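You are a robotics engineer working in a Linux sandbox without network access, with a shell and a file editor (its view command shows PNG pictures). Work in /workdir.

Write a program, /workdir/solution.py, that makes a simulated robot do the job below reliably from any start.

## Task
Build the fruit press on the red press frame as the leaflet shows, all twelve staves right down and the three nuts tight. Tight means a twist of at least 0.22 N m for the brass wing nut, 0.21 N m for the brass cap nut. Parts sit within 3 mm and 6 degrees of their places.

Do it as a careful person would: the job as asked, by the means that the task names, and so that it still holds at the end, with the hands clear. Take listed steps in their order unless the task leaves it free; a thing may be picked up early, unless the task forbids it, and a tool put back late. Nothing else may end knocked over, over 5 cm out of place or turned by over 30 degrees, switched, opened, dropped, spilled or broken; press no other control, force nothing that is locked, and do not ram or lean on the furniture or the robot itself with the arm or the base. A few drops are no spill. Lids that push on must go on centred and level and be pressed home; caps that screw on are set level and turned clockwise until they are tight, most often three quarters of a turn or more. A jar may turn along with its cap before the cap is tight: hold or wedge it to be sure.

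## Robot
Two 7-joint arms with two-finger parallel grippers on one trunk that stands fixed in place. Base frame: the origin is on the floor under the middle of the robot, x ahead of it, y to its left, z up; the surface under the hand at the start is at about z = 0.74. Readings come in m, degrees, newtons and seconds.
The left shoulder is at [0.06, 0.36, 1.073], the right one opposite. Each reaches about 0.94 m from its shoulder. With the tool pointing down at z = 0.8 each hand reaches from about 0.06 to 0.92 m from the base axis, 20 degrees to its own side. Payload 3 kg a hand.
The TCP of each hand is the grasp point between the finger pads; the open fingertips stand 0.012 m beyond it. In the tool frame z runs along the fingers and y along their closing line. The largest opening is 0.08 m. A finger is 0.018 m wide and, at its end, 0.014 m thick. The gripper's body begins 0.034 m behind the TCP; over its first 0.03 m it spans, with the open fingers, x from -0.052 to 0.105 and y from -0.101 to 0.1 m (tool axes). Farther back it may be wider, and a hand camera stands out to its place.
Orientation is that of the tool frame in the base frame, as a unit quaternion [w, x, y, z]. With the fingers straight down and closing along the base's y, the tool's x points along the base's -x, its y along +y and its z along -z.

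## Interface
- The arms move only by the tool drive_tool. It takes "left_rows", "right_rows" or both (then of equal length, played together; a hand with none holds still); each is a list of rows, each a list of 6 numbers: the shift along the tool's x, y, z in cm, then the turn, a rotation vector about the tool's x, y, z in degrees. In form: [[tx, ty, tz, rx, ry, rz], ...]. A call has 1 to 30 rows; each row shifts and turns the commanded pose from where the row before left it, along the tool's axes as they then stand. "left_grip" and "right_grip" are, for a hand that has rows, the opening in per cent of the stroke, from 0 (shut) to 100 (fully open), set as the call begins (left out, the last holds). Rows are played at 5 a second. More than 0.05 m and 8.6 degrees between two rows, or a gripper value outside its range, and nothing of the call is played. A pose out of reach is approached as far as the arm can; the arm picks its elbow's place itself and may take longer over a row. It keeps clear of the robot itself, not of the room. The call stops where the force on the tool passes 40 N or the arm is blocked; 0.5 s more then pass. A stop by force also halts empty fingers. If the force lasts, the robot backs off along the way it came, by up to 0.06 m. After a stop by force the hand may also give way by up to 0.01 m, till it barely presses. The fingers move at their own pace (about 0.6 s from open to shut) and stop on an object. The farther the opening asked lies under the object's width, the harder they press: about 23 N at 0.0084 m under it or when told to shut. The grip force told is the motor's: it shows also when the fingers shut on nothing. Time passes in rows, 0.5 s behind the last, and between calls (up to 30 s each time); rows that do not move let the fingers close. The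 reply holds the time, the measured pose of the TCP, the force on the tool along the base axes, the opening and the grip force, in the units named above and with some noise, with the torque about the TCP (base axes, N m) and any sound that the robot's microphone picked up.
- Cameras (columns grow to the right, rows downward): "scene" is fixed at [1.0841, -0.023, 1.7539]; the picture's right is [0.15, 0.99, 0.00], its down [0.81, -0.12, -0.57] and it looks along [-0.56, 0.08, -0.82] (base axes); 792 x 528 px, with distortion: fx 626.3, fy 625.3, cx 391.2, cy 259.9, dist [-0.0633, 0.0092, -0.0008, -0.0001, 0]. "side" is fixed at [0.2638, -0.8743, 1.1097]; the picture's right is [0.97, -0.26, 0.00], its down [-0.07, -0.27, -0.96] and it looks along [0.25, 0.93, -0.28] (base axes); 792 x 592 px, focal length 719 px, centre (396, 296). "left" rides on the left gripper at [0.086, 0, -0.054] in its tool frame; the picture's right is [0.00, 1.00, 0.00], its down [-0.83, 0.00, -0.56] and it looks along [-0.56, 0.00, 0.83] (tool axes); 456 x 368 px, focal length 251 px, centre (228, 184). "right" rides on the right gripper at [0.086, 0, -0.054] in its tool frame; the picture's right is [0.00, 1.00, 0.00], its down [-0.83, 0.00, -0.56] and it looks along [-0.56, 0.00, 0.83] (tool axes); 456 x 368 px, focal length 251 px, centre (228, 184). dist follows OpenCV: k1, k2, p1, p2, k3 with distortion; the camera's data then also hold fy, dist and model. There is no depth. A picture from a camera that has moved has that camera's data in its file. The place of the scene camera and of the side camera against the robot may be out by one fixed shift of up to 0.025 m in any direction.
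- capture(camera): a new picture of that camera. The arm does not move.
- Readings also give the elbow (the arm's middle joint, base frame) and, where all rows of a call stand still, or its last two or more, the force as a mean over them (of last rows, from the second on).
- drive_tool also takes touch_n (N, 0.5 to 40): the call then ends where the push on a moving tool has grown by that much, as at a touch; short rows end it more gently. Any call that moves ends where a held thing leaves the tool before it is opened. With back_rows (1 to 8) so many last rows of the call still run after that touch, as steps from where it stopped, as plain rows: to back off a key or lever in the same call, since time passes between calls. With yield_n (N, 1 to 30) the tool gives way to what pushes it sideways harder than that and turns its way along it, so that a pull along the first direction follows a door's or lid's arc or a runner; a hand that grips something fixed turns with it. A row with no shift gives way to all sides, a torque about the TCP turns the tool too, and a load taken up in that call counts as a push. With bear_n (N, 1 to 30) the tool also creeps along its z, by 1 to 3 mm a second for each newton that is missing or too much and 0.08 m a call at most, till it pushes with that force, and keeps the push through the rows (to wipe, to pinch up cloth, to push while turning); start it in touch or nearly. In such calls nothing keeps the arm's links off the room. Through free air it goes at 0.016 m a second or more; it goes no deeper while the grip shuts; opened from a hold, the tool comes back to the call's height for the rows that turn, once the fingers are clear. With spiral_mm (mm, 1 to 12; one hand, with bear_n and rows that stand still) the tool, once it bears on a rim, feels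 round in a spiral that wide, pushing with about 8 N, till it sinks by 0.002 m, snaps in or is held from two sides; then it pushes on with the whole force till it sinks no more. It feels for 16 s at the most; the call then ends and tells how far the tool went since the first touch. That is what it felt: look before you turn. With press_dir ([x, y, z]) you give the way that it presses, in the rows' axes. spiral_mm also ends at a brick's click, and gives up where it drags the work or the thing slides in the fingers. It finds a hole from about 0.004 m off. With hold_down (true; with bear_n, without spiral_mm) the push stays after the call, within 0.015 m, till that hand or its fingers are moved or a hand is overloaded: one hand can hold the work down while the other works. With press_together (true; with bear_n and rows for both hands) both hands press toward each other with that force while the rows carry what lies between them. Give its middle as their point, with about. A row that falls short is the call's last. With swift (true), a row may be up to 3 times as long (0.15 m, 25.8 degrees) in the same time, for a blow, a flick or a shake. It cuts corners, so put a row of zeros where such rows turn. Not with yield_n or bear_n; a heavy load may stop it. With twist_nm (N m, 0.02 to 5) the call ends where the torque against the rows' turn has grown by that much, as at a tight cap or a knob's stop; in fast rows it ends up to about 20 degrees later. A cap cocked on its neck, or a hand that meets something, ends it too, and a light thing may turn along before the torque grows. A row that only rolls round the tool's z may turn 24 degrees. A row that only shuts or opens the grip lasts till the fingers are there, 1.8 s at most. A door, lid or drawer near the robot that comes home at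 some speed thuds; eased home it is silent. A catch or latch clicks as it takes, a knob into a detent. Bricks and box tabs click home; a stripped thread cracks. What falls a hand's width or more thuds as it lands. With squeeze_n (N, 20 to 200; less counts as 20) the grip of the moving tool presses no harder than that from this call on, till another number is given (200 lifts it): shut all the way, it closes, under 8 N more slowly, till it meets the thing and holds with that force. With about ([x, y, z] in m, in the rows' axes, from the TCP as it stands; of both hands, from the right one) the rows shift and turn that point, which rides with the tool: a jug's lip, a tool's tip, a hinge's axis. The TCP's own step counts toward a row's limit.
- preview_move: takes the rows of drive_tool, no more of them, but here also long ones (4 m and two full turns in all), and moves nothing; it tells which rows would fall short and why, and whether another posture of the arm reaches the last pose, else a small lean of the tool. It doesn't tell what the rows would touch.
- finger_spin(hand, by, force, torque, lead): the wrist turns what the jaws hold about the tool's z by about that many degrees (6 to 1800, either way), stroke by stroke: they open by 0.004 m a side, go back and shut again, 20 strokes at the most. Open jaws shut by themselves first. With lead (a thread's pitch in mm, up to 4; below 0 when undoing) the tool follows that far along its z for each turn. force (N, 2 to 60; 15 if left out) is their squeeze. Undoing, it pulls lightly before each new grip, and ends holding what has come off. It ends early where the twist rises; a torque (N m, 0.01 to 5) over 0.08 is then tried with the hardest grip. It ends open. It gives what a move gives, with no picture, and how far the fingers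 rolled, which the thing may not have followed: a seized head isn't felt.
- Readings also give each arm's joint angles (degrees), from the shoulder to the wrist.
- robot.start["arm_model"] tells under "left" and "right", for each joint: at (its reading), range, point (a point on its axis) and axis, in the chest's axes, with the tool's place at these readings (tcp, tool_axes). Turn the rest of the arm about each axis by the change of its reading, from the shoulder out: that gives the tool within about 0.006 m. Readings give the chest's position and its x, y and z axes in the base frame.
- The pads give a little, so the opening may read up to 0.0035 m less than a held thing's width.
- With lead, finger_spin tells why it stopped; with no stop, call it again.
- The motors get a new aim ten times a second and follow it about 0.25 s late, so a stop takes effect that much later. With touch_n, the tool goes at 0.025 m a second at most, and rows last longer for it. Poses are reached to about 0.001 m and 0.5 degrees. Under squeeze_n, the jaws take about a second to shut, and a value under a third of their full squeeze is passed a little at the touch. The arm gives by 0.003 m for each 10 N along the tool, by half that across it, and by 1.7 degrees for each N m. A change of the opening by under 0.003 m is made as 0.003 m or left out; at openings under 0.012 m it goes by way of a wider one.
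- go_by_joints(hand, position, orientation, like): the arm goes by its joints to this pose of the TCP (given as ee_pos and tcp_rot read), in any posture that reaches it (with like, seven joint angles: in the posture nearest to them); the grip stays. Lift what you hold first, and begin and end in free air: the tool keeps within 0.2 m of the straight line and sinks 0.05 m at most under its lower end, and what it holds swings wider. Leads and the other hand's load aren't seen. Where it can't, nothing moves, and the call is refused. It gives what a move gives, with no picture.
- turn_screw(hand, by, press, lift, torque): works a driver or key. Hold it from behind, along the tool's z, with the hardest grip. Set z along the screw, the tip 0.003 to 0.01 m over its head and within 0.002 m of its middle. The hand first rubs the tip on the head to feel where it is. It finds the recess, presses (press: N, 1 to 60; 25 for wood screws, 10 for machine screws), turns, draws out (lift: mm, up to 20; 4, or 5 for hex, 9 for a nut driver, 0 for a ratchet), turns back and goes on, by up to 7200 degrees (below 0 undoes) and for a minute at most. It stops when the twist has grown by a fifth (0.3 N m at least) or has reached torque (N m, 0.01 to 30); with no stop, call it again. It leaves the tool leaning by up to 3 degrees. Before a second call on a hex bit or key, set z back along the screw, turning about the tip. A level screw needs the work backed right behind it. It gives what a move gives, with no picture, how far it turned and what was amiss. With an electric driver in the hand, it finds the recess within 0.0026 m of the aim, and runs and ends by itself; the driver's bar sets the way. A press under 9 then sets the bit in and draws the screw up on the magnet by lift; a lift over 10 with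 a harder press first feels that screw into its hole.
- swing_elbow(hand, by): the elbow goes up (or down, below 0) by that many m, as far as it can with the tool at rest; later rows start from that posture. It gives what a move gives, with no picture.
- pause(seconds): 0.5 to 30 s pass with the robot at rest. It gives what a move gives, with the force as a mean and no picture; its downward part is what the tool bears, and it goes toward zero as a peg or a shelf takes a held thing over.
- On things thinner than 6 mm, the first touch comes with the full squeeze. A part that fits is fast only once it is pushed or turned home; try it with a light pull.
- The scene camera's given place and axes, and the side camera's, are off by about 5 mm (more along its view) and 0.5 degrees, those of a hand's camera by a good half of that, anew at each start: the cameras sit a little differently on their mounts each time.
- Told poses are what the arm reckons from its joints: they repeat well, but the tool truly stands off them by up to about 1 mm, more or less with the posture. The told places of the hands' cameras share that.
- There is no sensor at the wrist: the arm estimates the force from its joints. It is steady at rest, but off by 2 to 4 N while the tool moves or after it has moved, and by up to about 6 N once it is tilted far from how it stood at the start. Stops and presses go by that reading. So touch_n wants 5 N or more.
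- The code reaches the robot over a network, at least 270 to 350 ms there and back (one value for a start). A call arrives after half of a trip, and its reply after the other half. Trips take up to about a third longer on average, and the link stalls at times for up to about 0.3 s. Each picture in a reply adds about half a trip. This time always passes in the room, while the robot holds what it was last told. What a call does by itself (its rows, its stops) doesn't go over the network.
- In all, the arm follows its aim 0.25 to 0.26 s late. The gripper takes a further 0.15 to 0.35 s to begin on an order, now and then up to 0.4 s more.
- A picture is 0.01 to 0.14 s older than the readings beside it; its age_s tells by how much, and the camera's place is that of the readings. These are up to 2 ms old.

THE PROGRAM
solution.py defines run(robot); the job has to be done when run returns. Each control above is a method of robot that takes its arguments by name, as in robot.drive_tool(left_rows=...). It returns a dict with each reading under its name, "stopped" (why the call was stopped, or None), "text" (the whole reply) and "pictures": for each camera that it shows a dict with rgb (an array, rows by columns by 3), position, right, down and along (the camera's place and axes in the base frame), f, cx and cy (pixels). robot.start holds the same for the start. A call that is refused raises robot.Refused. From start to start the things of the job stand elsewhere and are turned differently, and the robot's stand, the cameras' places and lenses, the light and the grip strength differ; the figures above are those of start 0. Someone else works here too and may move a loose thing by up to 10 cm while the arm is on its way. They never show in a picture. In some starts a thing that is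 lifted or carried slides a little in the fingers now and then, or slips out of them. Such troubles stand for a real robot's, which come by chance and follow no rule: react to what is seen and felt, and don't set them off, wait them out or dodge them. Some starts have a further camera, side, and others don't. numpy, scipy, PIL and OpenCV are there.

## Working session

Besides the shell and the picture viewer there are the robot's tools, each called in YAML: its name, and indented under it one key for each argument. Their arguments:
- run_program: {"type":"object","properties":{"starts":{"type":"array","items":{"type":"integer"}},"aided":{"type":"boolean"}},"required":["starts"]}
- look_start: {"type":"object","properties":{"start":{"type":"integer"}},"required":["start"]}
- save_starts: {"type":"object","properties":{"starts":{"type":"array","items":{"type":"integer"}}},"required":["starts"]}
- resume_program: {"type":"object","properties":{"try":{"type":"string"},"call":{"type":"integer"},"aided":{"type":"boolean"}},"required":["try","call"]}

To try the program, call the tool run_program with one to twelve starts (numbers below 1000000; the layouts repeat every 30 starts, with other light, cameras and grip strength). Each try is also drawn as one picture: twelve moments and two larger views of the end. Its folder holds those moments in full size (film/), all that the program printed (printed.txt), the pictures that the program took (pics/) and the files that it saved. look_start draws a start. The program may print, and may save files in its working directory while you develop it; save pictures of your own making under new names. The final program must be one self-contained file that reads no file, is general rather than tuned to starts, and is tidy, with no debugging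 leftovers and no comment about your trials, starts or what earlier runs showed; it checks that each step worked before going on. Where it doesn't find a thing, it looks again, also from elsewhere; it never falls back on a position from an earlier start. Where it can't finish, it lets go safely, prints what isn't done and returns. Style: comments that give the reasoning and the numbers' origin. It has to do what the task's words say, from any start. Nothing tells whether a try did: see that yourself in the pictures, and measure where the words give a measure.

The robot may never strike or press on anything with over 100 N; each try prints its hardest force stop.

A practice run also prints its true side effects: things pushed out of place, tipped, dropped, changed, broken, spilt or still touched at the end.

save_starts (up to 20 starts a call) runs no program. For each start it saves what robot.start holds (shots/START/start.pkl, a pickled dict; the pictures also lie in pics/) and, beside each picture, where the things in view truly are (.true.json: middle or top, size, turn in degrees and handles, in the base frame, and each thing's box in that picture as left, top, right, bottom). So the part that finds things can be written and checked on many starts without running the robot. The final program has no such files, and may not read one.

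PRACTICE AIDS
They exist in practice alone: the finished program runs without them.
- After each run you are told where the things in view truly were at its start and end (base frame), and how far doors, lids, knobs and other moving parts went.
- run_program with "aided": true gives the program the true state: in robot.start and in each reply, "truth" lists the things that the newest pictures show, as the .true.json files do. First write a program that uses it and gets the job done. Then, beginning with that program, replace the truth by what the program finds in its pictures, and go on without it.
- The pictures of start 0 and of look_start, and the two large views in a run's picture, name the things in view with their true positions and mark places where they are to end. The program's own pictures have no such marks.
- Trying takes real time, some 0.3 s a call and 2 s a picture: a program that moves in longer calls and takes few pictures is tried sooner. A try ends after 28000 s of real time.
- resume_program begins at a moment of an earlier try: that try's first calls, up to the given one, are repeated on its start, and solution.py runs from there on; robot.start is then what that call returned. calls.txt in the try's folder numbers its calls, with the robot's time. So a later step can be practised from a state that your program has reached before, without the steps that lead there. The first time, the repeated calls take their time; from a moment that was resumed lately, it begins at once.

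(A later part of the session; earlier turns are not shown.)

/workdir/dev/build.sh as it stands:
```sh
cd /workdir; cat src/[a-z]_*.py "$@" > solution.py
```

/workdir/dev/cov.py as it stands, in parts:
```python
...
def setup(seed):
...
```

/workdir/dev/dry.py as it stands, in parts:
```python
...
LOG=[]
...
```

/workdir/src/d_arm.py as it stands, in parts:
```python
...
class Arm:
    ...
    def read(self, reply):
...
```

```bash
cd /workdir; cat dev/dry.py; cat dev/cov.py; cat dev/tr.sh; ls runs; nproc
```

```text
"""dry.py layouts...: kinematic dry run of the planning (no vision, no contact)"""
exec(open('/workdir/dev/lib.py').read())
LOG=[]
def say(*a): LOG.append(' '.join(map(str,a)))
def save(s): pass
class Fake:
    class Refused(Exception): pass
    def __init__(s,n): s.start=dict(fake(n).start); s.t=0
    def drive_tool(s,**k):
        side='left' if 'left_rows' in k else 'right';a=s.shop.arms[side=='right'];r=dict(a.reply);pose,q=a.pose,a.joints;r['stopped']=None
        for w in k[side+'_rows']:
            assert norm(w[:3])<=5 and (norm(w[3:])<=8.6 or (norm(w[:5])==0 and abs(w[5])<=24)),w
            pose=pose@shift(*np.array(w[:3])/100)@turn(w[3:]);q2=a.solve(pose,q,10,.1)
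            if q2 is None or a.slack(q2)<0: LOG.append(f'!! joint end {side} {q2} {place_of(pose)}')
            q=q if q2 is None else q2;s.t+=.2
            if 'touch_n' not in k and norm(w)>0:
                O=[t for t in s.shop.others(a.load) if t is not s.shop.target]
                c=[(clearance(*a.balls(pose,q,a.gap,False),[t],.001),t.kind) for t in O]
                if min(c)[0]<0: LOG.append(f'!! hits {min(c)} {side} {place_of(pose)}')
        s.t+=.85
        x,y,z,w=Rotation.from_matrix(pose[:3,:3]).as_quat();r[side+'_tcp_rot']=[w,x,y,z];r[side+'_ee_pos']=place_of(pose);r[side+'_joint angles']=q
        if side+'_grip' in k: r[side+'_finger_gap']=k[side+'_grip']*.0008 or s.shop.width
        return r
    def swing_elbow(s,hand,**k):
        a=s.shop.arms[hand=='right'];r=dict(a.reply);r[hand+'_joint angles']=a.natural(a.pose);r['stopped']=None;s.t+=2.5;return r
    go_by_joints=swing_elbow
class V:
    def share(s,*a): return 1
Arm.look=lambda s:V()
class Dry(Press):
    target=None
    def survey(s): pass
    def review(s): pass
    def spot(s,*a): return True
    def check_hold(s,*a): return 0
    def aim(s,*a): return np.eye(4)
    def approach(s,t,p): s.width=p.grip.width;s.target=t;return Press.approach(s,t,p)
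    def search(s,t,*a): t.state='loose'
    def lower(s,arm,goal): arm.slide(-(arm.load.pose[2,3]-goal[2,3])*Z,touch_n=10);return 0
    def inspect(s,arm,t,poses,state): t.pose,t.state=poses[0],state
    def screw_on(s,t): s.put_in(t)
    def attempt(s,f,*a):
        try: f(*a);return True
        except Trouble as e:
            LOG.append(f'!! TROUBLE {e} {a and hasattr(a[0],"pose") and (a[0].middle-place_of(s.frame.pose))*1000}')
            for arm in s.arms: arm.load=None
            if hasattr(a[0],'pose'): a[0].pose=a[0].seat;a[0].state='built in'
            return True
if __name__=='__main__':
  for n in map(int,sys.argv[1:]):
    LOG.clear();t0=time.time();r=Fake(n);s=r.shop=Dry(r);s.things=layout(n).things;s.frame=s.things[2]
    for t in s.things:
        if t.kind=='leaflet': t.state='fixed'
    s.build()
    picks=[l for l in LOG if l.startswith('pick')]
    print(n,f'cpu {time.time()-t0:.0f} sim {r.t:.0f} picks {len(picks)}',*[ '|'.join(l.split()[1:2]+[w for w in l.split() if '/' in w]+l.split('lean')[1].split()[:1]+['R']*('rough True' in l)+['S']*('slant True' in l)) for l in picks if 'rough True' in l or float(l.split('/')[0].split()[-1])>.8 or float(l.split('/')[1].split()[0])>2.6],*list(dict.fromkeys(l for l in LOG if l.startswith('!!')))[:4],flush=True)
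    open(f'/tmp/dry{n}.txt','w').write('\n'.join(LOG))
"""cov.py kind zone first last: dry recovery of randomly placed drops"""
__name__='x';exec(open('/workdir/dev/dry.py').read())
kind,zone=sys.argv[1].replace('_',' '),sys.argv[2]
RESTS={'stave':[STAVE_LYING]*5+[STAVE_ON_EDGE],'collar':[np.eye(4)],'wing nut':[WING_NUT_LYING]*4+[np.eye(4)],'handle':[np.eye(4)],
 'cap nut':[np.eye(4),at_mm(z=23.7)@turn(X*180),at_mm(y=12,z=11.5)@turn(X*82)],'cage':[np.eye(4),at_mm(z=88)@turn(X*180),at_mm(y=44,z=77.3)@turn(X*90)@turn(Z*90)]}
def setup(seed):
    rng=np.random.default_rng(seed);n=seed%30;r=Fake(n);s=r.shop=Dry(r);s.things=layout(n).things;s.frame=s.things[2]
    for t in s.things:
        if t.kind=='leaflet': t.state='fixed'
    s.give_seats();order=['cage','stave','head','collar','wing nut','handle','cap nut'];t=s.all_of(kind)[rng.integers(len(s.all_of(kind)))]
    for o in s.things:
        if o.kind in order and o is not t and (order.index(o.kind)<order.index(kind) or o.kind==kind=='stave'): o.pose,o.state=o.seat,'built in'
    while 1:
        a=rng.uniform(0,6.28)
        if zone=='table': p=(rng.uniform(-190,170),np.sign(t.seat[1,3]-s.frame.pose[1,3]+1e-9*rng.normal())*rng.uniform(0,290),0);
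        if zone=='tray': p=(*rng.uniform(78,100)*np.array([np.cos(a),np.sin(a)]),45)
        if zone=='plate': p=(*rng.uniform(15,55)*np.array([np.cos(a),np.sin(a)]),154.6)
        if zone=='table' and np.hypot(*p[:2])<100: continue
        t.pose=s.frame.pose@at_mm(*p)@turn(Z*rng.uniform(0,360))@RESTS[kind][rng.integers(len(RESTS[kind]))]
        if clearance(t.skin+.6*MM*Z,0,s.others(t))>0: return s,r,t,p
if sys.argv[3]!='-':
  for seed in (range(int(sys.argv[3]),int(sys.argv[4])) if len(sys.argv)==5 else map(int,sys.argv[4:])):
    LOG.clear();t0=time.time();s,r,t,p=setup(seed);ti=tilt_of(t.pose);yw=np.degrees(np.arctan2(t.pose[1,2],t.pose[0,2]))
    try: s.put_in(t);res='ok'
    except Trouble as e: res='FAIL '+str(e)[:40]+str(((t.middle-place_of(s.frame.pose))*1000).round())
    print(seed,np.round(p).astype(int),f'tilt {ti:.0f} hd {yw:.0f} cpu {time.time()-t0:.0f}',res,*[l[0]+[w for w in l.split() if '/' in w][0][:3] for l in LOG if l[:4] in('pick','drag') and '/' in l],*list(dict.fromkeys(l[:40] for l in LOG if l.startswith('!!')))[:1],flush=True)
    open(f'/tmp/cov{seed}.txt','w').write('\n'.join(LOG))
# tr.sh RUN [before]: the lines that lead up to each trouble
for d in /workdir/runs/$1*; do echo "== $(basename $d)"; grep -vE "\] (turn|survey|clear)" $d/say.txt | awk '/\] spot/ && q {next} {q=/TROUBLE/ || (q && /\] (spot|set down)/); print}' | grep -B${2:-3} --no-group-separator TROUBLE | cut -c1-150 | sed 's/rough False //;s/slant False //'; done
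003_start0
004_start2
005_start2
006_start2
007_start2
008_start0
008_start10
008_start16
008_start2
008_start25
008_start5
009_start10
009_start2
010_start2
011_start2
012_start10
013_start10
014_start10
015_start10
016_start10
017_start10
018_start10
019_start10
020_start0
020_start100
020_start101
020_start102
020_start103
020_start2
021_start100
022_start100
023_start100
024_start100
025_start31
025_start32
025_start38
025_start39
025_start43
025_start45
025_start52
025_start57
026_start100
026_start31
026_start32
026_start38
026_start39
026_start43
026_start45
026_start52
026_start57
026_start64
027_start64
028_start64
2
```

```bash
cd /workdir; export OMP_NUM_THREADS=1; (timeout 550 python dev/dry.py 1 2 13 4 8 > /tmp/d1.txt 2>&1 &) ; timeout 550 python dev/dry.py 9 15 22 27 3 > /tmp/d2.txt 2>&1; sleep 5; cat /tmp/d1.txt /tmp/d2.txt
```

```text
1 cpu 37 sim 605 picks 21 stave|1.25/1.89|20 stave|1.07/1.24|20
2 cpu 50 sim 719 picks 25 collar|1.00/1.15|10|R collar|0.97/1.04|10|R wing|1.33/1.50|0|R
13 cpu 118 sim 719 picks 25 collar|0.62/0.74|10|R wing|1.29/1.65|0|R wing|1.39/1.84|10|R handle|1.28/1.33|15 cap|1.10/1.11|0
9 cpu 58 sim 687 picks 23 stave|0.95/0.99|0 stave|1.07/1.24|20 wing|1.78/2.18|0|R wing|1.43/1.61|48|R
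15 cpu 60 sim 717 picks 24 collar|2.00/2.23|48|R|S wing|1.66/2.04|10|R stave|1.05/1.11|0 wing|1.33/1.47|34|R
22 cpu 43 sim 663 picks 23 stave|1.35/1.42|20 stave|1.35/1.47|20 stave|1.35/1.57|20 stave|1.08/1.25|20 head|0.81/0.89|0 collar|0.81/0.99|20|R collar|0.79/0.88|20|R wing|1.19/1.49|48|R
27 cpu 42 sim 683 picks 24 stave|1.05/1.11|0 collar|1.01/1.20|48|R|S collar|0.62/0.74|10|R wing|1.58/2.10|34|R
3 cpu 28 sim 665 picks 23 stave|1.06/1.23|20 wing|1.22/1.43|0|R
```

```bash
cd /workdir; sleep 45; cat /tmp/d1.txt | tail -2; sh dev/build.sh dev/harness.py; rm -rf dev/src_029; cp -r src dev/src_029; python - <<'E'
import re
s=open('/workdir/dev/cov.py').read()
s=s.replace("    LOG.clear();t0=time.time();s,r,t,p=setup(seed);","    if seed%30 in (10,26): continue\n    LOG.clear();t0=time.time();s,r,t,p=setup(seed);")
s=s.replace("f'/tmp/cov{seed}.txt'","f'/tmp/cov_{sys.argv[1]}_{zone}_{seed}.txt'")
open('/workdir/dev/cov.py','w').write(s)
E
cat > /tmp/covall.sh <<'E'
cd /workdir; export OMP_NUM_THREADS=1
python dev/cov.py collar table 0 12 > /tmp/c_collar_table.txt 2>&1
python dev/cov.py wing_nut table 0 12 > /tmp/c_wing_table.txt 2>&1
python dev/cov.py cap_nut table 0 12 > /tmp/c_cap_table.txt 2>&1
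python dev/cov.py handle table 0 12 > /tmp/c_handle_table.txt 2>&1
python dev/cov.py cage table 0 12 > /tmp/c_cage_table.txt 2>&1
python dev/cov.py collar tray 0 8 > /tmp/c_collar_tray.txt 2>&1
python dev/cov.py wing_nut tray 0 8 > /tmp/c_wing_tray.txt 2>&1
python dev/cov.py collar plate 0 6 > /tmp/c_collar_plate.txt 2>&1
python dev/cov.py stave table 11 20 > /tmp/c_stave_table.txt 2>&1
E
nohup nice -n 19 sh /tmp/covall.sh > /dev/null 2>&1 &
```

```text
4 cpu 44 sim 723 picks 25 collar|0.94/1.10|20|R collar|0.77/0.86|10|R wing|1.22/1.40|0|R
8 cpu 41 sim 688 picks 24 collar|1.71/1.78|20|R wing|1.46/1.68|10|R
```

run_program:
  starts: [30,33,35,36,37,41,42,44,46,47,48,49]

```text
start 30: the program ran to its end; ended at 1884 s after 842 calls; force stops 0; side effects: none; picture: runs/029_start30/film.png
truly, at the start (base frame, m): black hoop cage middle [0.641, 0.451, 0.784], turned 46.0 degrees; beech stave middle [0.41, 0.215, 0.804], turned -90.0 degrees; beech stave middle [0.456, 0.215, 0.804], turned -90.0 degrees; beech stave middle [0.502, 0.215, 0.804], turned -90.0 degrees; beech stave middle [0.548, 0.215, 0.804], turned -90.0 degrees; beech stave middle [0.594, 0.215, 0.804], turned -90.0 degrees; beech stave middle [0.64, 0.215, 0.804], turned -90.0 degrees; beech stave middle [0.41, -0.215, 0.804], turned -90.0 degrees; beech stave middle [0.456, -0.215, 0.804], turned -90.0 degrees; beech stave middle [0.502, -0.215, 0.804], turned -90.0 degrees; beech stave middle [0.548, -0.215, 0.804], turned -90.0 degrees; beech stave middle [0.594, -0.215, 0.804], turned -90.0 degrees; beech stave middle [0.64, -0.215, 0.804], turned -90.0 degrees; press head middle [0.459, -0.33, 0.812], turned -2.0 degrees; steel collar middle [0.402, 0.109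, 0.744], turned -15.0 degrees; steel collar middle [0.697, -0.048, 0.744], turned 172.0 degrees
truly, at the end (base frame, m): black hoop cage middle [0.55, 0.0, 0.829], turned -90.0 degrees; beech stave middle [0.486, 0.017, 0.845], turned -105.0 degrees; beech stave middle [0.504, 0.047, 0.845], turned 45.0 degrees; beech stave middle [0.533, 0.064, 0.845], turned -165.0 degrees; beech stave middle [0.567, 0.064, 0.845], turned -15.0 degrees; beech stave middle [0.597, 0.047, 0.845], turned 135.0 degrees; beech stave middle [0.614, 0.017, 0.845], turned -75.0 degrees; beech stave middle [0.486, -0.017, 0.845], turned -75.0 degrees; beech stave middle [0.503, -0.047, 0.845], turned -45.0 degrees; beech stave middle [0.533, -0.064, 0.845], turned -16.0 degrees; beech stave middle [0.567, -0.064, 0.845], turned -165.0 degrees; beech stave middle [0.597, -0.047, 0.845], turned 45.0 degrees; beech stave middle [0.614, -0.018, 0.845], turned -105.0 degrees; press head middle [0.549, 0.0, 0.954], turned -90.0 degrees; steel collar middle [0.551, 0.124, 0.944], turned -22.0 degrees; steel collar middle [0.55, -0.126, 0.944], turned 123.0 degrees
Trouble: the wing nut could not be gripped.
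Trouble: the wing nut could not be gripped.
The press is built.

start 33: the program ran to its end; ended at 1748 s after 792 calls; force stops 0; side effects: none; picture: runs/029_start33/film.png
truly, at the start (base frame, m): black hoop cage middle [0.811, 0.248, 0.784], turned 170.0 degrees; beech stave middle [0.46, 0.115, 0.804], turned -90.0 degrees; beech stave middle [0.506, 0.115, 0.804], turned -90.0 degrees; beech stave middle [0.552, 0.115, 0.804], turned -90.0 degrees; beech stave middle [0.598, 0.115, 0.804], turned -90.0 degrees; beech stave middle [0.644, 0.115, 0.804], turned -90.0 degrees; beech stave middle [0.69, 0.115, 0.804], turned -90.0 degrees; beech stave middle [0.46, -0.315, 0.804], turned -90.0 degrees; beech stave middle [0.506, -0.315, 0.804], turned -90.0 degrees; beech stave middle [0.552, -0.315, 0.804], turned -90.0 degrees; beech stave middle [0.598, -0.315, 0.804], turned -90.0 degrees; beech stave middle [0.644, -0.315, 0.804], turned -90.0 degrees; beech stave middle [0.69, -0.315, 0.804], turned -90.0 degrees; press head middle [0.754, -0.421, 0.812], turned -177.0 degrees; steel collar middle [0.531, 0.192, 0.744], turned -119.0 degrees; steel collar middle [0.409, -0.04, 0.744], turned -121.0 degrees
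truly, at the end (base frame, m): black hoop cage middle [0.6, -0.1, 0.829], turned -90.0 degrees; beech stave middle [0.536, -0.083, 0.845], turned -105.0 degrees; beech stave middle [0.554, -0.053, 0.845], turned 45.0 degrees; beech stave middle [0.583, -0.036, 0.845], turned -165.0 degrees; beech stave middle [0.664, -0.083, 0.845], turned -75.0 degrees; beech stave middle [0.618, -0.036, 0.845], turned -15.0 degrees; beech stave middle [0.648, -0.054, 0.845], turned 135.0 degrees; beech stave middle [0.537, -0.117, 0.845], turned -75.0 degrees; beech stave middle [0.554, -0.147, 0.845], turned 135.0 degrees; beech stave middle [0.583, -0.165, 0.845], turned 165.0 degrees; beech stave middle [0.617, -0.165, 0.845], turned -165.0 degrees; beech stave middle [0.647, -0.147, 0.845], turned -135.0 degrees; beech stave middle [0.664, -0.118, 0.845], turned -105.0 degrees; press head middle [0.6, -0.1, 0.954], turned 90.0 degrees; steel collar middle [0.6, 0.024, 0.944], turned -158.0 degrees; steel collar middle [0.6, -0.226, 0.944], turned -46.0 degrees
Trouble: the stave slipped out of the left hand.
Trouble: the right hand was stopped on its way: stopped in row 18 (right hand): the held thing left the tool; the commanded pose is now the measured one.
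The press is built.

start 35: the program ran to its end; ended at 1725 s after 840 calls; force stops 0; side effects: none; picture: runs/029_start35/film.png
truly, at the start (base frame, m): black hoop cage middle [0.725, 0.327, 0.784], turned 40.0 degrees; beech stave middle [0.41, 0.165, 0.804], turned -90.0 degrees; beech stave middle [0.456, 0.165, 0.804], turned -90.0 degrees; beech stave middle [0.502, 0.165, 0.804], turned -90.0 degrees; beech stave middle [0.548, 0.165, 0.804], turned -90.0 degrees; beech stave middle [0.594, 0.165, 0.804], turned -90.0 degrees; beech stave middle [0.64, 0.165, 0.804], turned -90.0 degrees; beech stave middle [0.41, -0.265, 0.804], turned -90.0 degrees; beech stave middle [0.456, -0.265, 0.804], turned -90.0 degrees; beech stave middle [0.502, -0.265, 0.804], turned -90.0 degrees; beech stave middle [0.548, -0.265, 0.804], turned -90.0 degrees; beech stave middle [0.594, -0.265, 0.804], turned -90.0 degrees; beech stave middle [0.64, -0.265, 0.804], turned -90.0 degrees; press head middle [0.665, -0.459, 0.812], turned 82.0 degrees; steel collar middle [0.434, 0.099, 0.744], turned -22.0 degrees; steel collar middle [0.394, -0.193, 0.744], turned -78.0 degrees
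truly, at the end (base frame, m): black hoop cage middle [0.55, -0.05, 0.829], turned -90.0 degrees; beech stave middle [0.486, -0.033, 0.845], turned -105.0 degrees; beech stave middle [0.504, -0.003, 0.845], turned 45.0 degrees; beech stave middle [0.533, 0.014, 0.845], turned -165.0 degrees; beech stave middle [0.567, 0.014, 0.845], turned -15.0 degrees; beech stave middle [0.597, -0.003, 0.845], turned 135.0 degrees; beech stave middle [0.614, -0.033, 0.845], turned -75.0 degrees; beech stave middle [0.486, -0.067, 0.845], turned -75.0 degrees; beech stave middle [0.503, -0.096, 0.845], turned -45.0 degrees; beech stave middle [0.533, -0.113, 0.845], turned 165.0 degrees; beech stave middle [0.567, -0.114, 0.845], turned -165.0 degrees; beech stave middle [0.596, -0.097, 0.845], turned 45.0 degrees; beech stave middle [0.613, -0.067, 0.845], turned -105.0 degrees; press head middle [0.551, -0.051, 0.954], turned 90.0 degrees; steel collar middle [0.55, 0.075, 0.944], turned -53.0 degrees; steel collar middle [0.55, -0.176, 0.944], turned -66.0 degrees
The press is built.

start 36: the program ran to its end; ended at 1996 s after 982 calls; force stops 0; side effects: none; picture: runs/029_start36/film.png
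truly, at the start (base frame, m): black hoop cage middle [0.722, 0.28, 0.784], turned -49.0 degrees; beech stave middle [0.41, 0.115, 0.804], turned -90.0 degrees; beech stave middle [0.456, 0.115, 0.804], turned -90.0 degrees; beech stave middle [0.502, 0.115, 0.804], turned -90.0 degrees; beech stave middle [0.548, 0.115, 0.804], turned -90.0 degrees; beech stave middle [0.594, 0.115, 0.804], turned -90.0 degrees; beech stave middle [0.64, 0.115, 0.804], turned -90.0 degrees; beech stave middle [0.41, -0.315, 0.804], turned -90.0 degrees; beech stave middle [0.456, -0.315, 0.804], turned -90.0 degrees; beech stave middle [0.502, -0.315, 0.804], turned -90.0 degrees; beech stave middle [0.548, -0.315, 0.804], turned -90.0 degrees; beech stave middle [0.594, -0.315, 0.804], turned -90.0 degrees; beech stave middle [0.64, -0.315, 0.804], turned -90.0 degrees; press head middle [0.493, -0.416, 0.812], turned 2.0 degrees; steel collar middle [0.521, 0.16, 0.744], turned 91.0 degrees; steel collar middle [0.657, -0.225, 0.744], turned 36.0 degrees
truly, at the end (base frame, m): black hoop cage middle [0.55, -0.1, 0.829], turned -90.0 degrees; beech stave middle [0.486, -0.083, 0.845], turned -105.0 degrees; beech stave middle [0.503, -0.053, 0.845], turned 45.0 degrees; beech stave middle [0.533, -0.036, 0.845], turned -165.0 degrees; beech stave middle [0.567, -0.036, 0.845], turned -15.0 degrees; beech stave middle [0.597, -0.053, 0.845], turned 135.0 degrees; beech stave middle [0.614, -0.083, 0.845], turned -75.0 degrees; beech stave middle [0.486, -0.117, 0.845], turned -75.0 degrees; beech stave middle [0.503, -0.146, 0.845], turned 135.0 degrees; beech stave middle [0.532, -0.164, 0.845], turned -15.0 degrees; beech stave middle [0.567, -0.164, 0.845], turned -165.0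 degrees; beech stave middle [0.596, -0.147, 0.845], turned -135.0 degrees; beech stave middle [0.614, -0.117, 0.845], turned -105.0 degrees; press head middle [0.55, -0.1, 0.954], turned -90.0 degrees; steel collar middle [0.551, 0.026, 0.944], turned 91.0 degrees; steel collar middle [0.55, -0.224, 0.944], turned 144.0 degrees
The press is built.

start 37: the program ran to its end; ended at 1530 s after 720 calls; force stops 0; side effects: none; picture: runs/029_start37/film.png
truly, at the start (base frame, m): black hoop cage middle [0.631, 0.408, 0.784], turned -2.0 degrees; beech stave middle [0.41, 0.165, 0.804], turned -90.0 degrees; beech stave middle [0.456, 0.165, 0.804], turned -90.0 degrees; beech stave middle [0.502, 0.165, 0.804], turned -90.0 degrees; beech stave middle [0.548, 0.165, 0.804], turned -90.0 degrees; beech stave middle [0.594, 0.165, 0.804], turned -90.0 degrees; beech stave middle [0.64, 0.165, 0.804], turned -90.0 degrees; beech stave middle [0.41, -0.265, 0.804], turned -90.0 degrees; beech stave middle [0.456, -0.265, 0.804], turned -90.0 degrees; beech stave middle [0.502, -0.265, 0.804], turned -90.0 degrees; beech stave middle [0.548, -0.265, 0.804], turned -90.0 degrees; beech stave middle [0.594, -0.265, 0.804], turned -90.0 degrees; beech stave middle [0.64, -0.265, 0.804], turned -90.0 degrees; press head middle [0.507, -0.377, 0.812], turned -3.0 degrees; steel collar middle [0.659, 0.074, 0.744], turned 24.0 degrees; steel collar middle [0.42, 0.101, 0.744], turned -13.0 degrees
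truly, at the end (base frame, m): black hoop cage middle [0.551, -0.051, 0.829], turned -90.0 degrees; beech stave middle [0.487, -0.033, 0.845], turned -105.0 degrees; beech stave middle [0.504, -0.004, 0.845], turned 45.0 degrees; beech stave middle [0.533, 0.013, 0.845], turned -165.0 degrees; beech stave middle [0.567, 0.014, 0.845], turned -15.0 degrees; beech stave middle [0.597, -0.004, 0.845], turned 135.0 degrees; beech stave middle [0.614, -0.034, 0.845], turned -75.0 degrees; beech stave middle [0.487, -0.068, 0.845], turned -75.0 degrees; beech stave middle [0.505, -0.097, 0.845], turned -45.0 degrees; beech stave middle [0.534, -0.115, 0.845], turned 165.0 degrees; beech stave middle [0.568, -0.115, 0.845], turned -165.0 degrees; beech stave middle [0.597, -0.097, 0.845], turned 45.0 degrees; beech stave middle [0.614, -0.068, 0.845], turned -105.0 degrees; press head middle [0.55, -0.05, 0.954], turned -90.0 degrees; steel collar middle [0.55, -0.176, 0.944], turned -68.0 degrees; steel collar middle [0.549, 0.075, 0.944], turned -23.0 degrees
The press is built.

start 41: the program ran to its end; ended at 1991 s after 951 calls; force stops 0; side effects: none; picture: runs/029_start41/film.png
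truly, at the start (base frame, m): black hoop cage middle [0.674, 0.397, 0.784], turned 11.0 degrees; beech stave middle [0.41, 0.215, 0.804], turned -90.0 degrees; beech stave middle [0.456, 0.215, 0.804], turned -90.0 degrees; beech stave middle [0.502, 0.215, 0.804], turned -90.0 degrees; beech stave middle [0.548, 0.215, 0.804], turned -90.0 degrees; beech stave middle [0.594, 0.215, 0.804], turned -90.0 degrees; beech stave middle [0.64, 0.215, 0.804], turned -90.0 degrees; beech stave middle [0.41, -0.215, 0.804], turned -90.0 degrees; beech stave middle [0.456, -0.215, 0.804], turned -90.0 degrees; beech stave middle [0.502, -0.215, 0.804], turned -90.0 degrees; beech stave middle [0.548, -0.215, 0.804], turned -90.0 degrees; beech stave middle [0.594, -0.215, 0.804], turned -90.0 degrees; beech stave middle [0.64, -0.215, 0.804], turned -90.0 degrees; press head middle [0.473, -0.317, 0.812], turned -3.0 degrees; steel collar middle [0.365, -0.058, 0.744], turned 51.0 degrees; steel collar middle [0.428, -0.117, 0.744], turned -39.0 degrees
truly, at the end (base frame, m): black hoop cage middle [0.549, 0.0, 0.829], turned -90.0 degrees; beech stave middle [0.486, 0.017, 0.845], turned -105.0 degrees; beech stave middle [0.503, 0.047, 0.845], turned 45.0 degrees; beech stave middle [0.533, 0.064, 0.845], turned -165.0 degrees; beech stave middle [0.567, 0.064, 0.845], turned -15.0 degrees; beech stave middle [0.596, 0.047, 0.845], turned 135.0 degrees; beech stave middle [0.613, 0.017, 0.845], turned -75.0 degrees; beech stave middle [0.486, -0.017, 0.845], turned -75.0 degrees; beech stave middle [0.503, -0.046, 0.845], turned 135.0 degrees; beech stave middle [0.532, -0.063, 0.845], turned -15.0 degrees; beech stave middle [0.567, -0.063, 0.845], turned -165.0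 degrees; beech stave middle [0.596, -0.046, 0.845], turned 45.0 degrees; beech stave middle [0.613, -0.017, 0.845], turned -105.0 degrees; press head middle [0.549, 0.0, 0.954], turned -90.0 degrees; steel collar middle [0.55, 0.125, 0.944], turned 96.0 degrees; steel collar middle [0.551, -0.125, 0.944], turned 7.0 degrees
Trouble: the stave slipped out of the left hand.
Trouble: the stave slipped out of the right hand.
The press is built.

start 42: the program ran to its end; ended at 4957 s after 1912 calls; force stops 0; side effects: none; picture: runs/029_start42/film.png
truly, at the start (base frame, m): black hoop cage middle [0.555, 0.409, 0.784], turned 42.0 degrees; beech stave middle [0.31, 0.215, 0.804], turned -90.0 degrees; beech stave middle [0.356, 0.215, 0.804], turned -90.0 degrees; beech stave middle [0.402, 0.215, 0.804], turned -90.0 degrees; beech stave middle [0.448, 0.215, 0.804], turned -90.0 degrees; beech stave middle [0.494, 0.215, 0.804], turned -90.0 degrees; beech stave middle [0.54, 0.215, 0.804], turned -90.0 degrees; beech stave middle [0.31, -0.215, 0.804], turned -90.0 degrees; beech stave middle [0.356, -0.215, 0.804], turned -90.0 degrees; beech stave middle [0.402, -0.215, 0.804], turned -90.0 degrees; beech stave middle [0.448, -0.215, 0.804], turned -90.0 degrees; beech stave middle [0.494, -0.215, 0.804], turned -90.0 degrees; beech stave middle [0.54, -0.215, 0.804], turned -90.0 degrees; press head middle [0.383, -0.315, 0.812], turned -2.0 degrees; steel collar middle [0.302, 0.15, 0.744], turned -145.0 degrees; steel collar middle [0.581, -0.063, 0.744], turned -178.0 degrees
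truly, at the end (base frame, m): black hoop cage middle [0.45, 0.0, 0.829], turned -90.0 degrees; beech stave middle [0.386, 0.017, 0.845], turned -105.0 degrees; beech stave middle [0.403, 0.047, 0.845], turned -135.0 degrees; beech stave middle [0.433, 0.064, 0.845], turned -165.0 degrees; beech stave middle [0.467, 0.064, 0.845], turned -15.0 degrees; beech stave middle [0.497, 0.047, 0.845], turned 135.0 degrees; beech stave middle [0.514, 0.017, 0.845], turned -75.0 degrees; beech stave middle [0.386, -0.017, 0.845], turned -75.0 degrees; beech stave middle [0.403, -0.047, 0.845], turned -45.0 degrees; beech stave middle [0.433, -0.064, 0.845], turned -15.0 degrees; beech stave middle [0.467, -0.064, 0.845], turned -165.0 degrees; beech stave middle [0.496, -0.046, 0.845], turned 45.0 degrees; beech stave middle [0.515, -0.016, 0.845], turned -105.0 degrees; press head middle [0.45, 0.0, 0.954], turned -90.0 degrees; steel collar middle [0.45, 0.126, 0.944], turned -159.0 degrees; steel collar middle [0.45, -0.125, 0.944], turned 137.0 degrees
Trouble: the wing nut is not in its place.
Trouble: the wing nut is not in its place.
Trouble: the wing nut is not in its place.
Trouble: the wing nut is not in its place.
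Trouble: the wing nut is not in its place.
Trouble: the wing nut is not in its place.
Trouble: the wing nut is not in its place.
The press is built.

start 44: the program ran to its end; ended at 1060 s after 432 calls; force stops 0; side effects: none; picture: runs/029_start44/film.png
truly, at the start (base frame, m): black hoop cage middle [0.698, 0.338, 0.784], turned 164.0 degrees; beech stave middle [0.46, 0.115, 0.804], turned -90.0 degrees; beech stave middle [0.506, 0.115, 0.804], turned -90.0 degrees; beech stave middle [0.552, 0.115, 0.804], turned -90.0 degrees; beech stave middle [0.598, 0.115, 0.804], turned -90.0 degrees; beech stave middle [0.644, 0.115, 0.804], turned -90.0 degrees; beech stave middle [0.69, 0.115, 0.804], turned -90.0 degrees; beech stave middle [0.46, -0.315, 0.804], turned -90.0 degrees; beech stave middle [0.506, -0.315, 0.804], turned -90.0 degrees; beech stave middle [0.552, -0.315, 0.804], turned -90.0 degrees; beech stave middle [0.598, -0.315, 0.804], turned -90.0 degrees; beech stave middle [0.644, -0.315, 0.804], turned -90.0 degrees; beech stave middle [0.69, -0.315, 0.804], turned -90.0 degrees; press head middle [0.519, -0.431, 0.812], turned 3.0 degrees; steel collar middle [0.712, -0.035, 0.744], turned -38.0 degrees; steel collar middle [0.481, -0.046, 0.744], turned -129.0 degrees
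truly, at the end (base frame, m): black hoop cage middle [0.599, -0.101, 0.829], turned 90.0 degrees; beech stave middle [0.536, -0.083, 0.845], turned -105.0 degrees; beech stave middle [0.553, -0.054, 0.845], turned 45.0 degrees; beech stave middle [0.583, -0.036, 0.845], turned -165.0 degrees; beech stave middle [0.664, -0.084, 0.845], turned -75.0 degrees; beech stave middle [0.617, -0.037, 0.845], turned -15.0 degrees; beech stave middle [0.647, -0.054, 0.845], turned 135.0 degrees; beech stave middle [0.536, -0.117, 0.845], turned -75.0 degrees; beech stave middle [0.553, -0.147, 0.845], turned -45.0 degrees; beech stave middle [0.583, -0.164, 0.845], turned 165.0 degrees; beech stave middle [0.616, -0.164, 0.845], turned -165.0 degrees; beech stave middle [0.645, -0.147, 0.845], turned -135.0 degrees; beech stave middle [0.663, -0.118, 0.845], turned -105.0 degrees; press head middle [0.6, -0.101, 0.954], turned -90.0 degrees; steel collar middle [0.712, -0.035, 0.744], turned -38.0 degrees; steel collar middle [0.6, -0.225, 0.944], turned -131.0 degrees
Trouble: no hand can take the collar to its seat.
Trouble: no hand can take the collar to its seat.
Trouble: no hand can take the collar to its seat.
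Trouble: no hand can take the collar to its seat.
Not done: handle, cap nut, wing nut, wing nut, collar

start 46: the program ran to its end; ended at 1714 s after 780 calls; force stops 0; side effects: none; picture: runs/029_start46/film.png
truly, at the start (base frame, m): black hoop cage middle [0.675, 0.475, 0.784], turned 21.0 degrees; beech stave middle [0.36, 0.265, 0.804], turned -90.0 degrees; beech stave middle [0.406, 0.265, 0.804], turned -90.0 degrees; beech stave middle [0.452, 0.265, 0.804], turned -90.0 degrees; beech stave middle [0.498, 0.265, 0.804], turned -90.0 degrees; beech stave middle [0.544, 0.265, 0.804], turned -90.0 degrees; beech stave middle [0.59, 0.265, 0.804], turned -90.0 degrees; beech stave middle [0.36, -0.165, 0.804], turned -90.0 degrees; beech stave middle [0.406, -0.165, 0.804], turned -90.0 degrees; beech stave middle [0.452, -0.165, 0.804], turned -90.0 degrees; beech stave middle [0.498, -0.165, 0.804], turned -90.0 degrees; beech stave middle [0.544, -0.165, 0.804], turned -90.0 degrees; beech stave middle [0.59, -0.165, 0.804], turned -90.0 degrees; press head middle [0.489, -0.271, 0.812], turned -6.0 degrees; steel collar middle [0.338, 0.071, 0.744], turned 68.0 degrees; steel collar middle [0.65, -0.063, 0.744], turned 139.0 degrees
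truly, at the end (base frame, m): black hoop cage middle [0.501, 0.05, 0.829], turned -90.0 degrees; beech stave middle [0.436, 0.067, 0.845], turned -105.0 degrees; beech stave middle [0.453, 0.097, 0.845], turned -135.0 degrees; beech stave middle [0.483, 0.114, 0.845], turned -165.0 degrees; beech stave middle [0.518, 0.114, 0.845], turned -15.0 degrees; beech stave middle [0.547, 0.097, 0.845], turned 135.0 degrees; beech stave middle [0.564, 0.067, 0.845], turned -75.0 degrees; beech stave middle [0.437, 0.032, 0.845], turned -75.0 degrees; beech stave middle [0.454, 0.003, 0.845], turned -45.0 degrees; beech stave middle [0.483, -0.014, 0.845], turned -15.0 degrees; beech stave middle [0.518, -0.014, 0.845], turned -165.0 degrees; beech stave middle [0.548, 0.003, 0.845], turned 45.0 degrees; beech stave middle [0.564, 0.033, 0.845], turned -105.0 degrees; press head middle [0.5, 0.05, 0.954], turned -90.0 degrees; steel collar middle [0.5, 0.175, 0.944], turned -14.0 degrees; steel collar middle [0.5, -0.076, 0.944], turned -159.0 degrees
Trouble: the collar slipped out of the right hand.
The press is built.

start 47: the program ran to its end; ended at 2761 s after 1152 calls; force stops 0; side effects: none; picture: runs/029_start47/film.png
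truly, at the start (base frame, m): black hoop cage middle [0.665, 0.385, 0.784], turned 105.0 degrees; beech stave middle [0.41, 0.215, 0.804], turned -90.0 degrees; beech stave middle [0.456, 0.215, 0.804], turned -90.0 degrees; beech stave middle [0.502, 0.215, 0.804], turned -90.0 degrees; beech stave middle [0.548, 0.215, 0.804], turned -90.0 degrees; beech stave middle [0.594, 0.215, 0.804], turned -90.0 degrees; beech stave middle [0.64, 0.215, 0.804], turned -90.0 degrees; beech stave middle [0.41, -0.215, 0.804], turned -90.0 degrees; beech stave middle [0.456, -0.215, 0.804], turned -90.0 degrees; beech stave middle [0.502, -0.215, 0.804], turned -90.0 degrees; beech stave middle [0.548, -0.215, 0.804], turned -90.0 degrees; beech stave middle [0.594, -0.215, 0.804], turned -90.0 degrees; beech stave middle [0.64, -0.215, 0.804], turned -90.0 degrees; press head middle [0.5, -0.327, 0.812], turned 1.0 degrees; steel collar middle [0.483, 0.097, 0.744], turned 134.0 degrees; steel collar middle [0.616, -0.147, 0.744], turned 57.0 degrees
truly, at the end (base frame, m): black hoop cage middle [0.55, 0.0, 0.829], turned 90.0 degrees; beech stave middle [0.486, 0.017, 0.845], turned -105.0 degrees; beech stave middle [0.503, 0.047, 0.845], turned 45.0 degrees; beech stave middle [0.533, 0.064, 0.845], turned -165.0 degrees; beech stave middle [0.567, 0.064, 0.845], turned -15.0 degrees; beech stave middle [0.597, 0.047, 0.845], turned 135.0 degrees; beech stave middle [0.614, 0.017, 0.845], turned -75.0 degrees; beech stave middle [0.486, -0.017, 0.845], turned -75.0 degrees; beech stave middle [0.503, -0.047, 0.845], turned -45.0 degrees; beech stave middle [0.533, -0.064, 0.845], turned -15.0 degrees; beech stave middle [0.567, -0.064, 0.845], turned -164.0 degrees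; beech stave middle [0.596, -0.047, 0.845], turned 45.0 degrees; beech stave middle [0.615, -0.017, 0.845], turned -105.0 degrees; press head middle [0.549, 0.0, 0.954], turned -90.0 degrees; steel collar middle [0.551, 0.125, 0.944], turned 65.0 degrees; steel collar middle [0.55, -0.126, 0.944], turned 157.0 degrees
Trouble: the collar slipped out of the right hand.
Trouble: the wing nut slipped out of the right hand.
Trouble: the cap nut slipped out of the right hand.
The press is built.

start 48: the program ran to its end; ended at 2442 s after 1014 calls; force stops 0; side effects: none; picture: runs/029_start48/film.png
truly, at the start (base frame, m): black hoop cage middle [0.546, 0.291, 0.784], turned 172.0 degrees; beech stave middle [0.31, 0.115, 0.804], turned -90.0 degrees; beech stave middle [0.356, 0.115, 0.804], turned -90.0 degrees; beech stave middle [0.402, 0.115, 0.804], turned -90.0 degrees; beech stave middle [0.448, 0.115, 0.804], turned -90.0 degrees; beech stave middle [0.494, 0.115, 0.804], turned -90.0 degrees; beech stave middle [0.54, 0.115, 0.804], turned -90.0 degrees; beech stave middle [0.31, -0.315, 0.804], turned -90.0 degrees; beech stave middle [0.356, -0.315, 0.804], turned -90.0 degrees; beech stave middle [0.402, -0.315, 0.804], turned -90.0 degrees; beech stave middle [0.448, -0.315, 0.804], turned -90.0 degrees; beech stave middle [0.494, -0.315, 0.804], turned -90.0 degrees; beech stave middle [0.54, -0.315, 0.804], turned -90.0 degrees; press head middle [0.549, -0.41, 0.812], turned 4.0 degrees; steel collar middle [0.322, -0.019, 0.744], turned 0.0 degrees; steel collar middle [0.526, -0.252, 0.744], turned 151.0 degrees
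truly, at the end (base frame, m): black hoop cage middle [0.451, -0.1, 0.829], turned 90.0 degrees; beech stave middle [0.387, -0.084, 0.845], turned -105.0 degrees; beech stave middle [0.404, -0.054, 0.845], turned -135.0 degrees; beech stave middle [0.433, -0.037, 0.845], turned -165.0 degrees; beech stave middle [0.467, -0.036, 0.845], turned -15.0 degrees; beech stave middle [0.497, -0.054, 0.845], turned 135.0 degrees; beech stave middle [0.514, -0.084, 0.845], turned -75.0 degrees; beech stave middle [0.387, -0.118, 0.845], turned -75.0 degrees; beech stave middle [0.404, -0.147, 0.845], turned -45.0 degrees; beech stave middle [0.434, -0.165, 0.845], turned -15.0 degrees; beech stave middle [0.467, -0.165, 0.845], turned -165.0 degrees; beech stave middle [0.497, -0.147, 0.845], turned 45.0 degrees; beech stave middle [0.515, -0.118, 0.845], turned -105.0 degrees; press head middle [0.45, -0.1, 0.954], turned -90.0 degrees; steel collar middle [0.45, 0.025, 0.944], turned -24.0 degrees; steel collar middle [0.45, -0.225, 0.944], turned -99.0 degrees
Trouble: the stave slipped out of the left hand.
Trouble: the wing nut could not be gripped.
Trouble: the left hand fell short of its goal.
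Trouble: the cap nut slipped out of the right hand.
Trouble: the cap nut slipped out of the right hand.
The press is built.

start 49: the program ran to its end; ended at 9798 s after 3868 calls; force stops 0; side effects: winepress nut on the floor; picture: runs/029_start49/film.png
truly, at the start (base frame, m): black hoop cage middle [0.647, 0.28, 0.784], turned -118.0 degrees; beech stave middle [0.46, 0.015, 0.804], turned -90.0 degrees; beech stave middle [0.506, 0.015, 0.804], turned -90.0 degrees; beech stave middle [0.552, 0.015, 0.804], turned -90.0 degrees; beech stave middle [0.598, 0.015, 0.804], turned -90.0 degrees; beech stave middle [0.644, 0.015, 0.804], turned -90.0 degrees; beech stave middle [0.69, 0.015, 0.804], turned -90.0 degrees; beech stave middle [0.46, -0.415, 0.804], turned -90.0 degrees; beech stave middle [0.506, -0.415, 0.804], turned -90.0 degrees; beech stave middle [0.552, -0.415, 0.804], turned -90.0 degrees; beech stave middle [0.598, -0.415, 0.804], turned -90.0 degrees; beech stave middle [0.644, -0.415, 0.804], turned -90.0 degrees; beech stave middle [0.69, -0.415, 0.804], turned -90.0 degrees; press head middle [0.447, -0.633, 0.812], turned 98.0 degrees; steel collar middle [0.768, -0.25, 0.744], turned 161.0 degrees; steel collar middle [0.488, -0.321, 0.744], turned 170.0 degrees
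truly, at the end (base frame, m): black hoop cage middle [0.6, -0.201, 0.829], turned -90.0 degrees; beech stave middle [0.536, -0.183, 0.845], turned -105.0 degrees; beech stave middle [0.553, -0.154, 0.845], turned 45.0 degrees; beech stave middle [0.617, -0.136, 0.845], turned -15.0 degrees; beech stave middle [0.647, -0.154, 0.845], turned 135.0 degrees; beech stave middle [0.664, -0.183, 0.845], turned -75.0 degrees; beech stave middle [0.583, -0.136, 0.845], turned -165.0 degrees; beech stave middle [0.536, -0.217, 0.845], turned -75.0 degrees; beech stave middle [0.553, -0.247, 0.845], turned 135.0 degrees; beech stave middle [0.583, -0.264, 0.845], turned -15.0 degrees; beech stave middle [0.617, -0.265, 0.845], turned -165.0 degrees; beech stave middle [0.646, -0.247, 0.845], turned -135.0 degrees; beech stave middle [0.663, -0.217, 0.845], turned -105.0 degrees; press head middle [0.599, -0.2, 0.954], turned 90.0 degrees; steel collar middle [0.6, -0.075, 0.944], turned 131.0 degrees; steel collar middle [0.6, -0.326, 0.944], turned -147.0 degrees
Trouble: the stave slipped out of the right hand.
Trouble: a move was refused: it found no way there; nothing moved.
Trouble: the wing nut was not found.
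Trouble: the wing nut was not found.
Trouble: the wing nut was not found.
Trouble: the wing nut was not found.
Not done: handle, cap nut, wing nut
```

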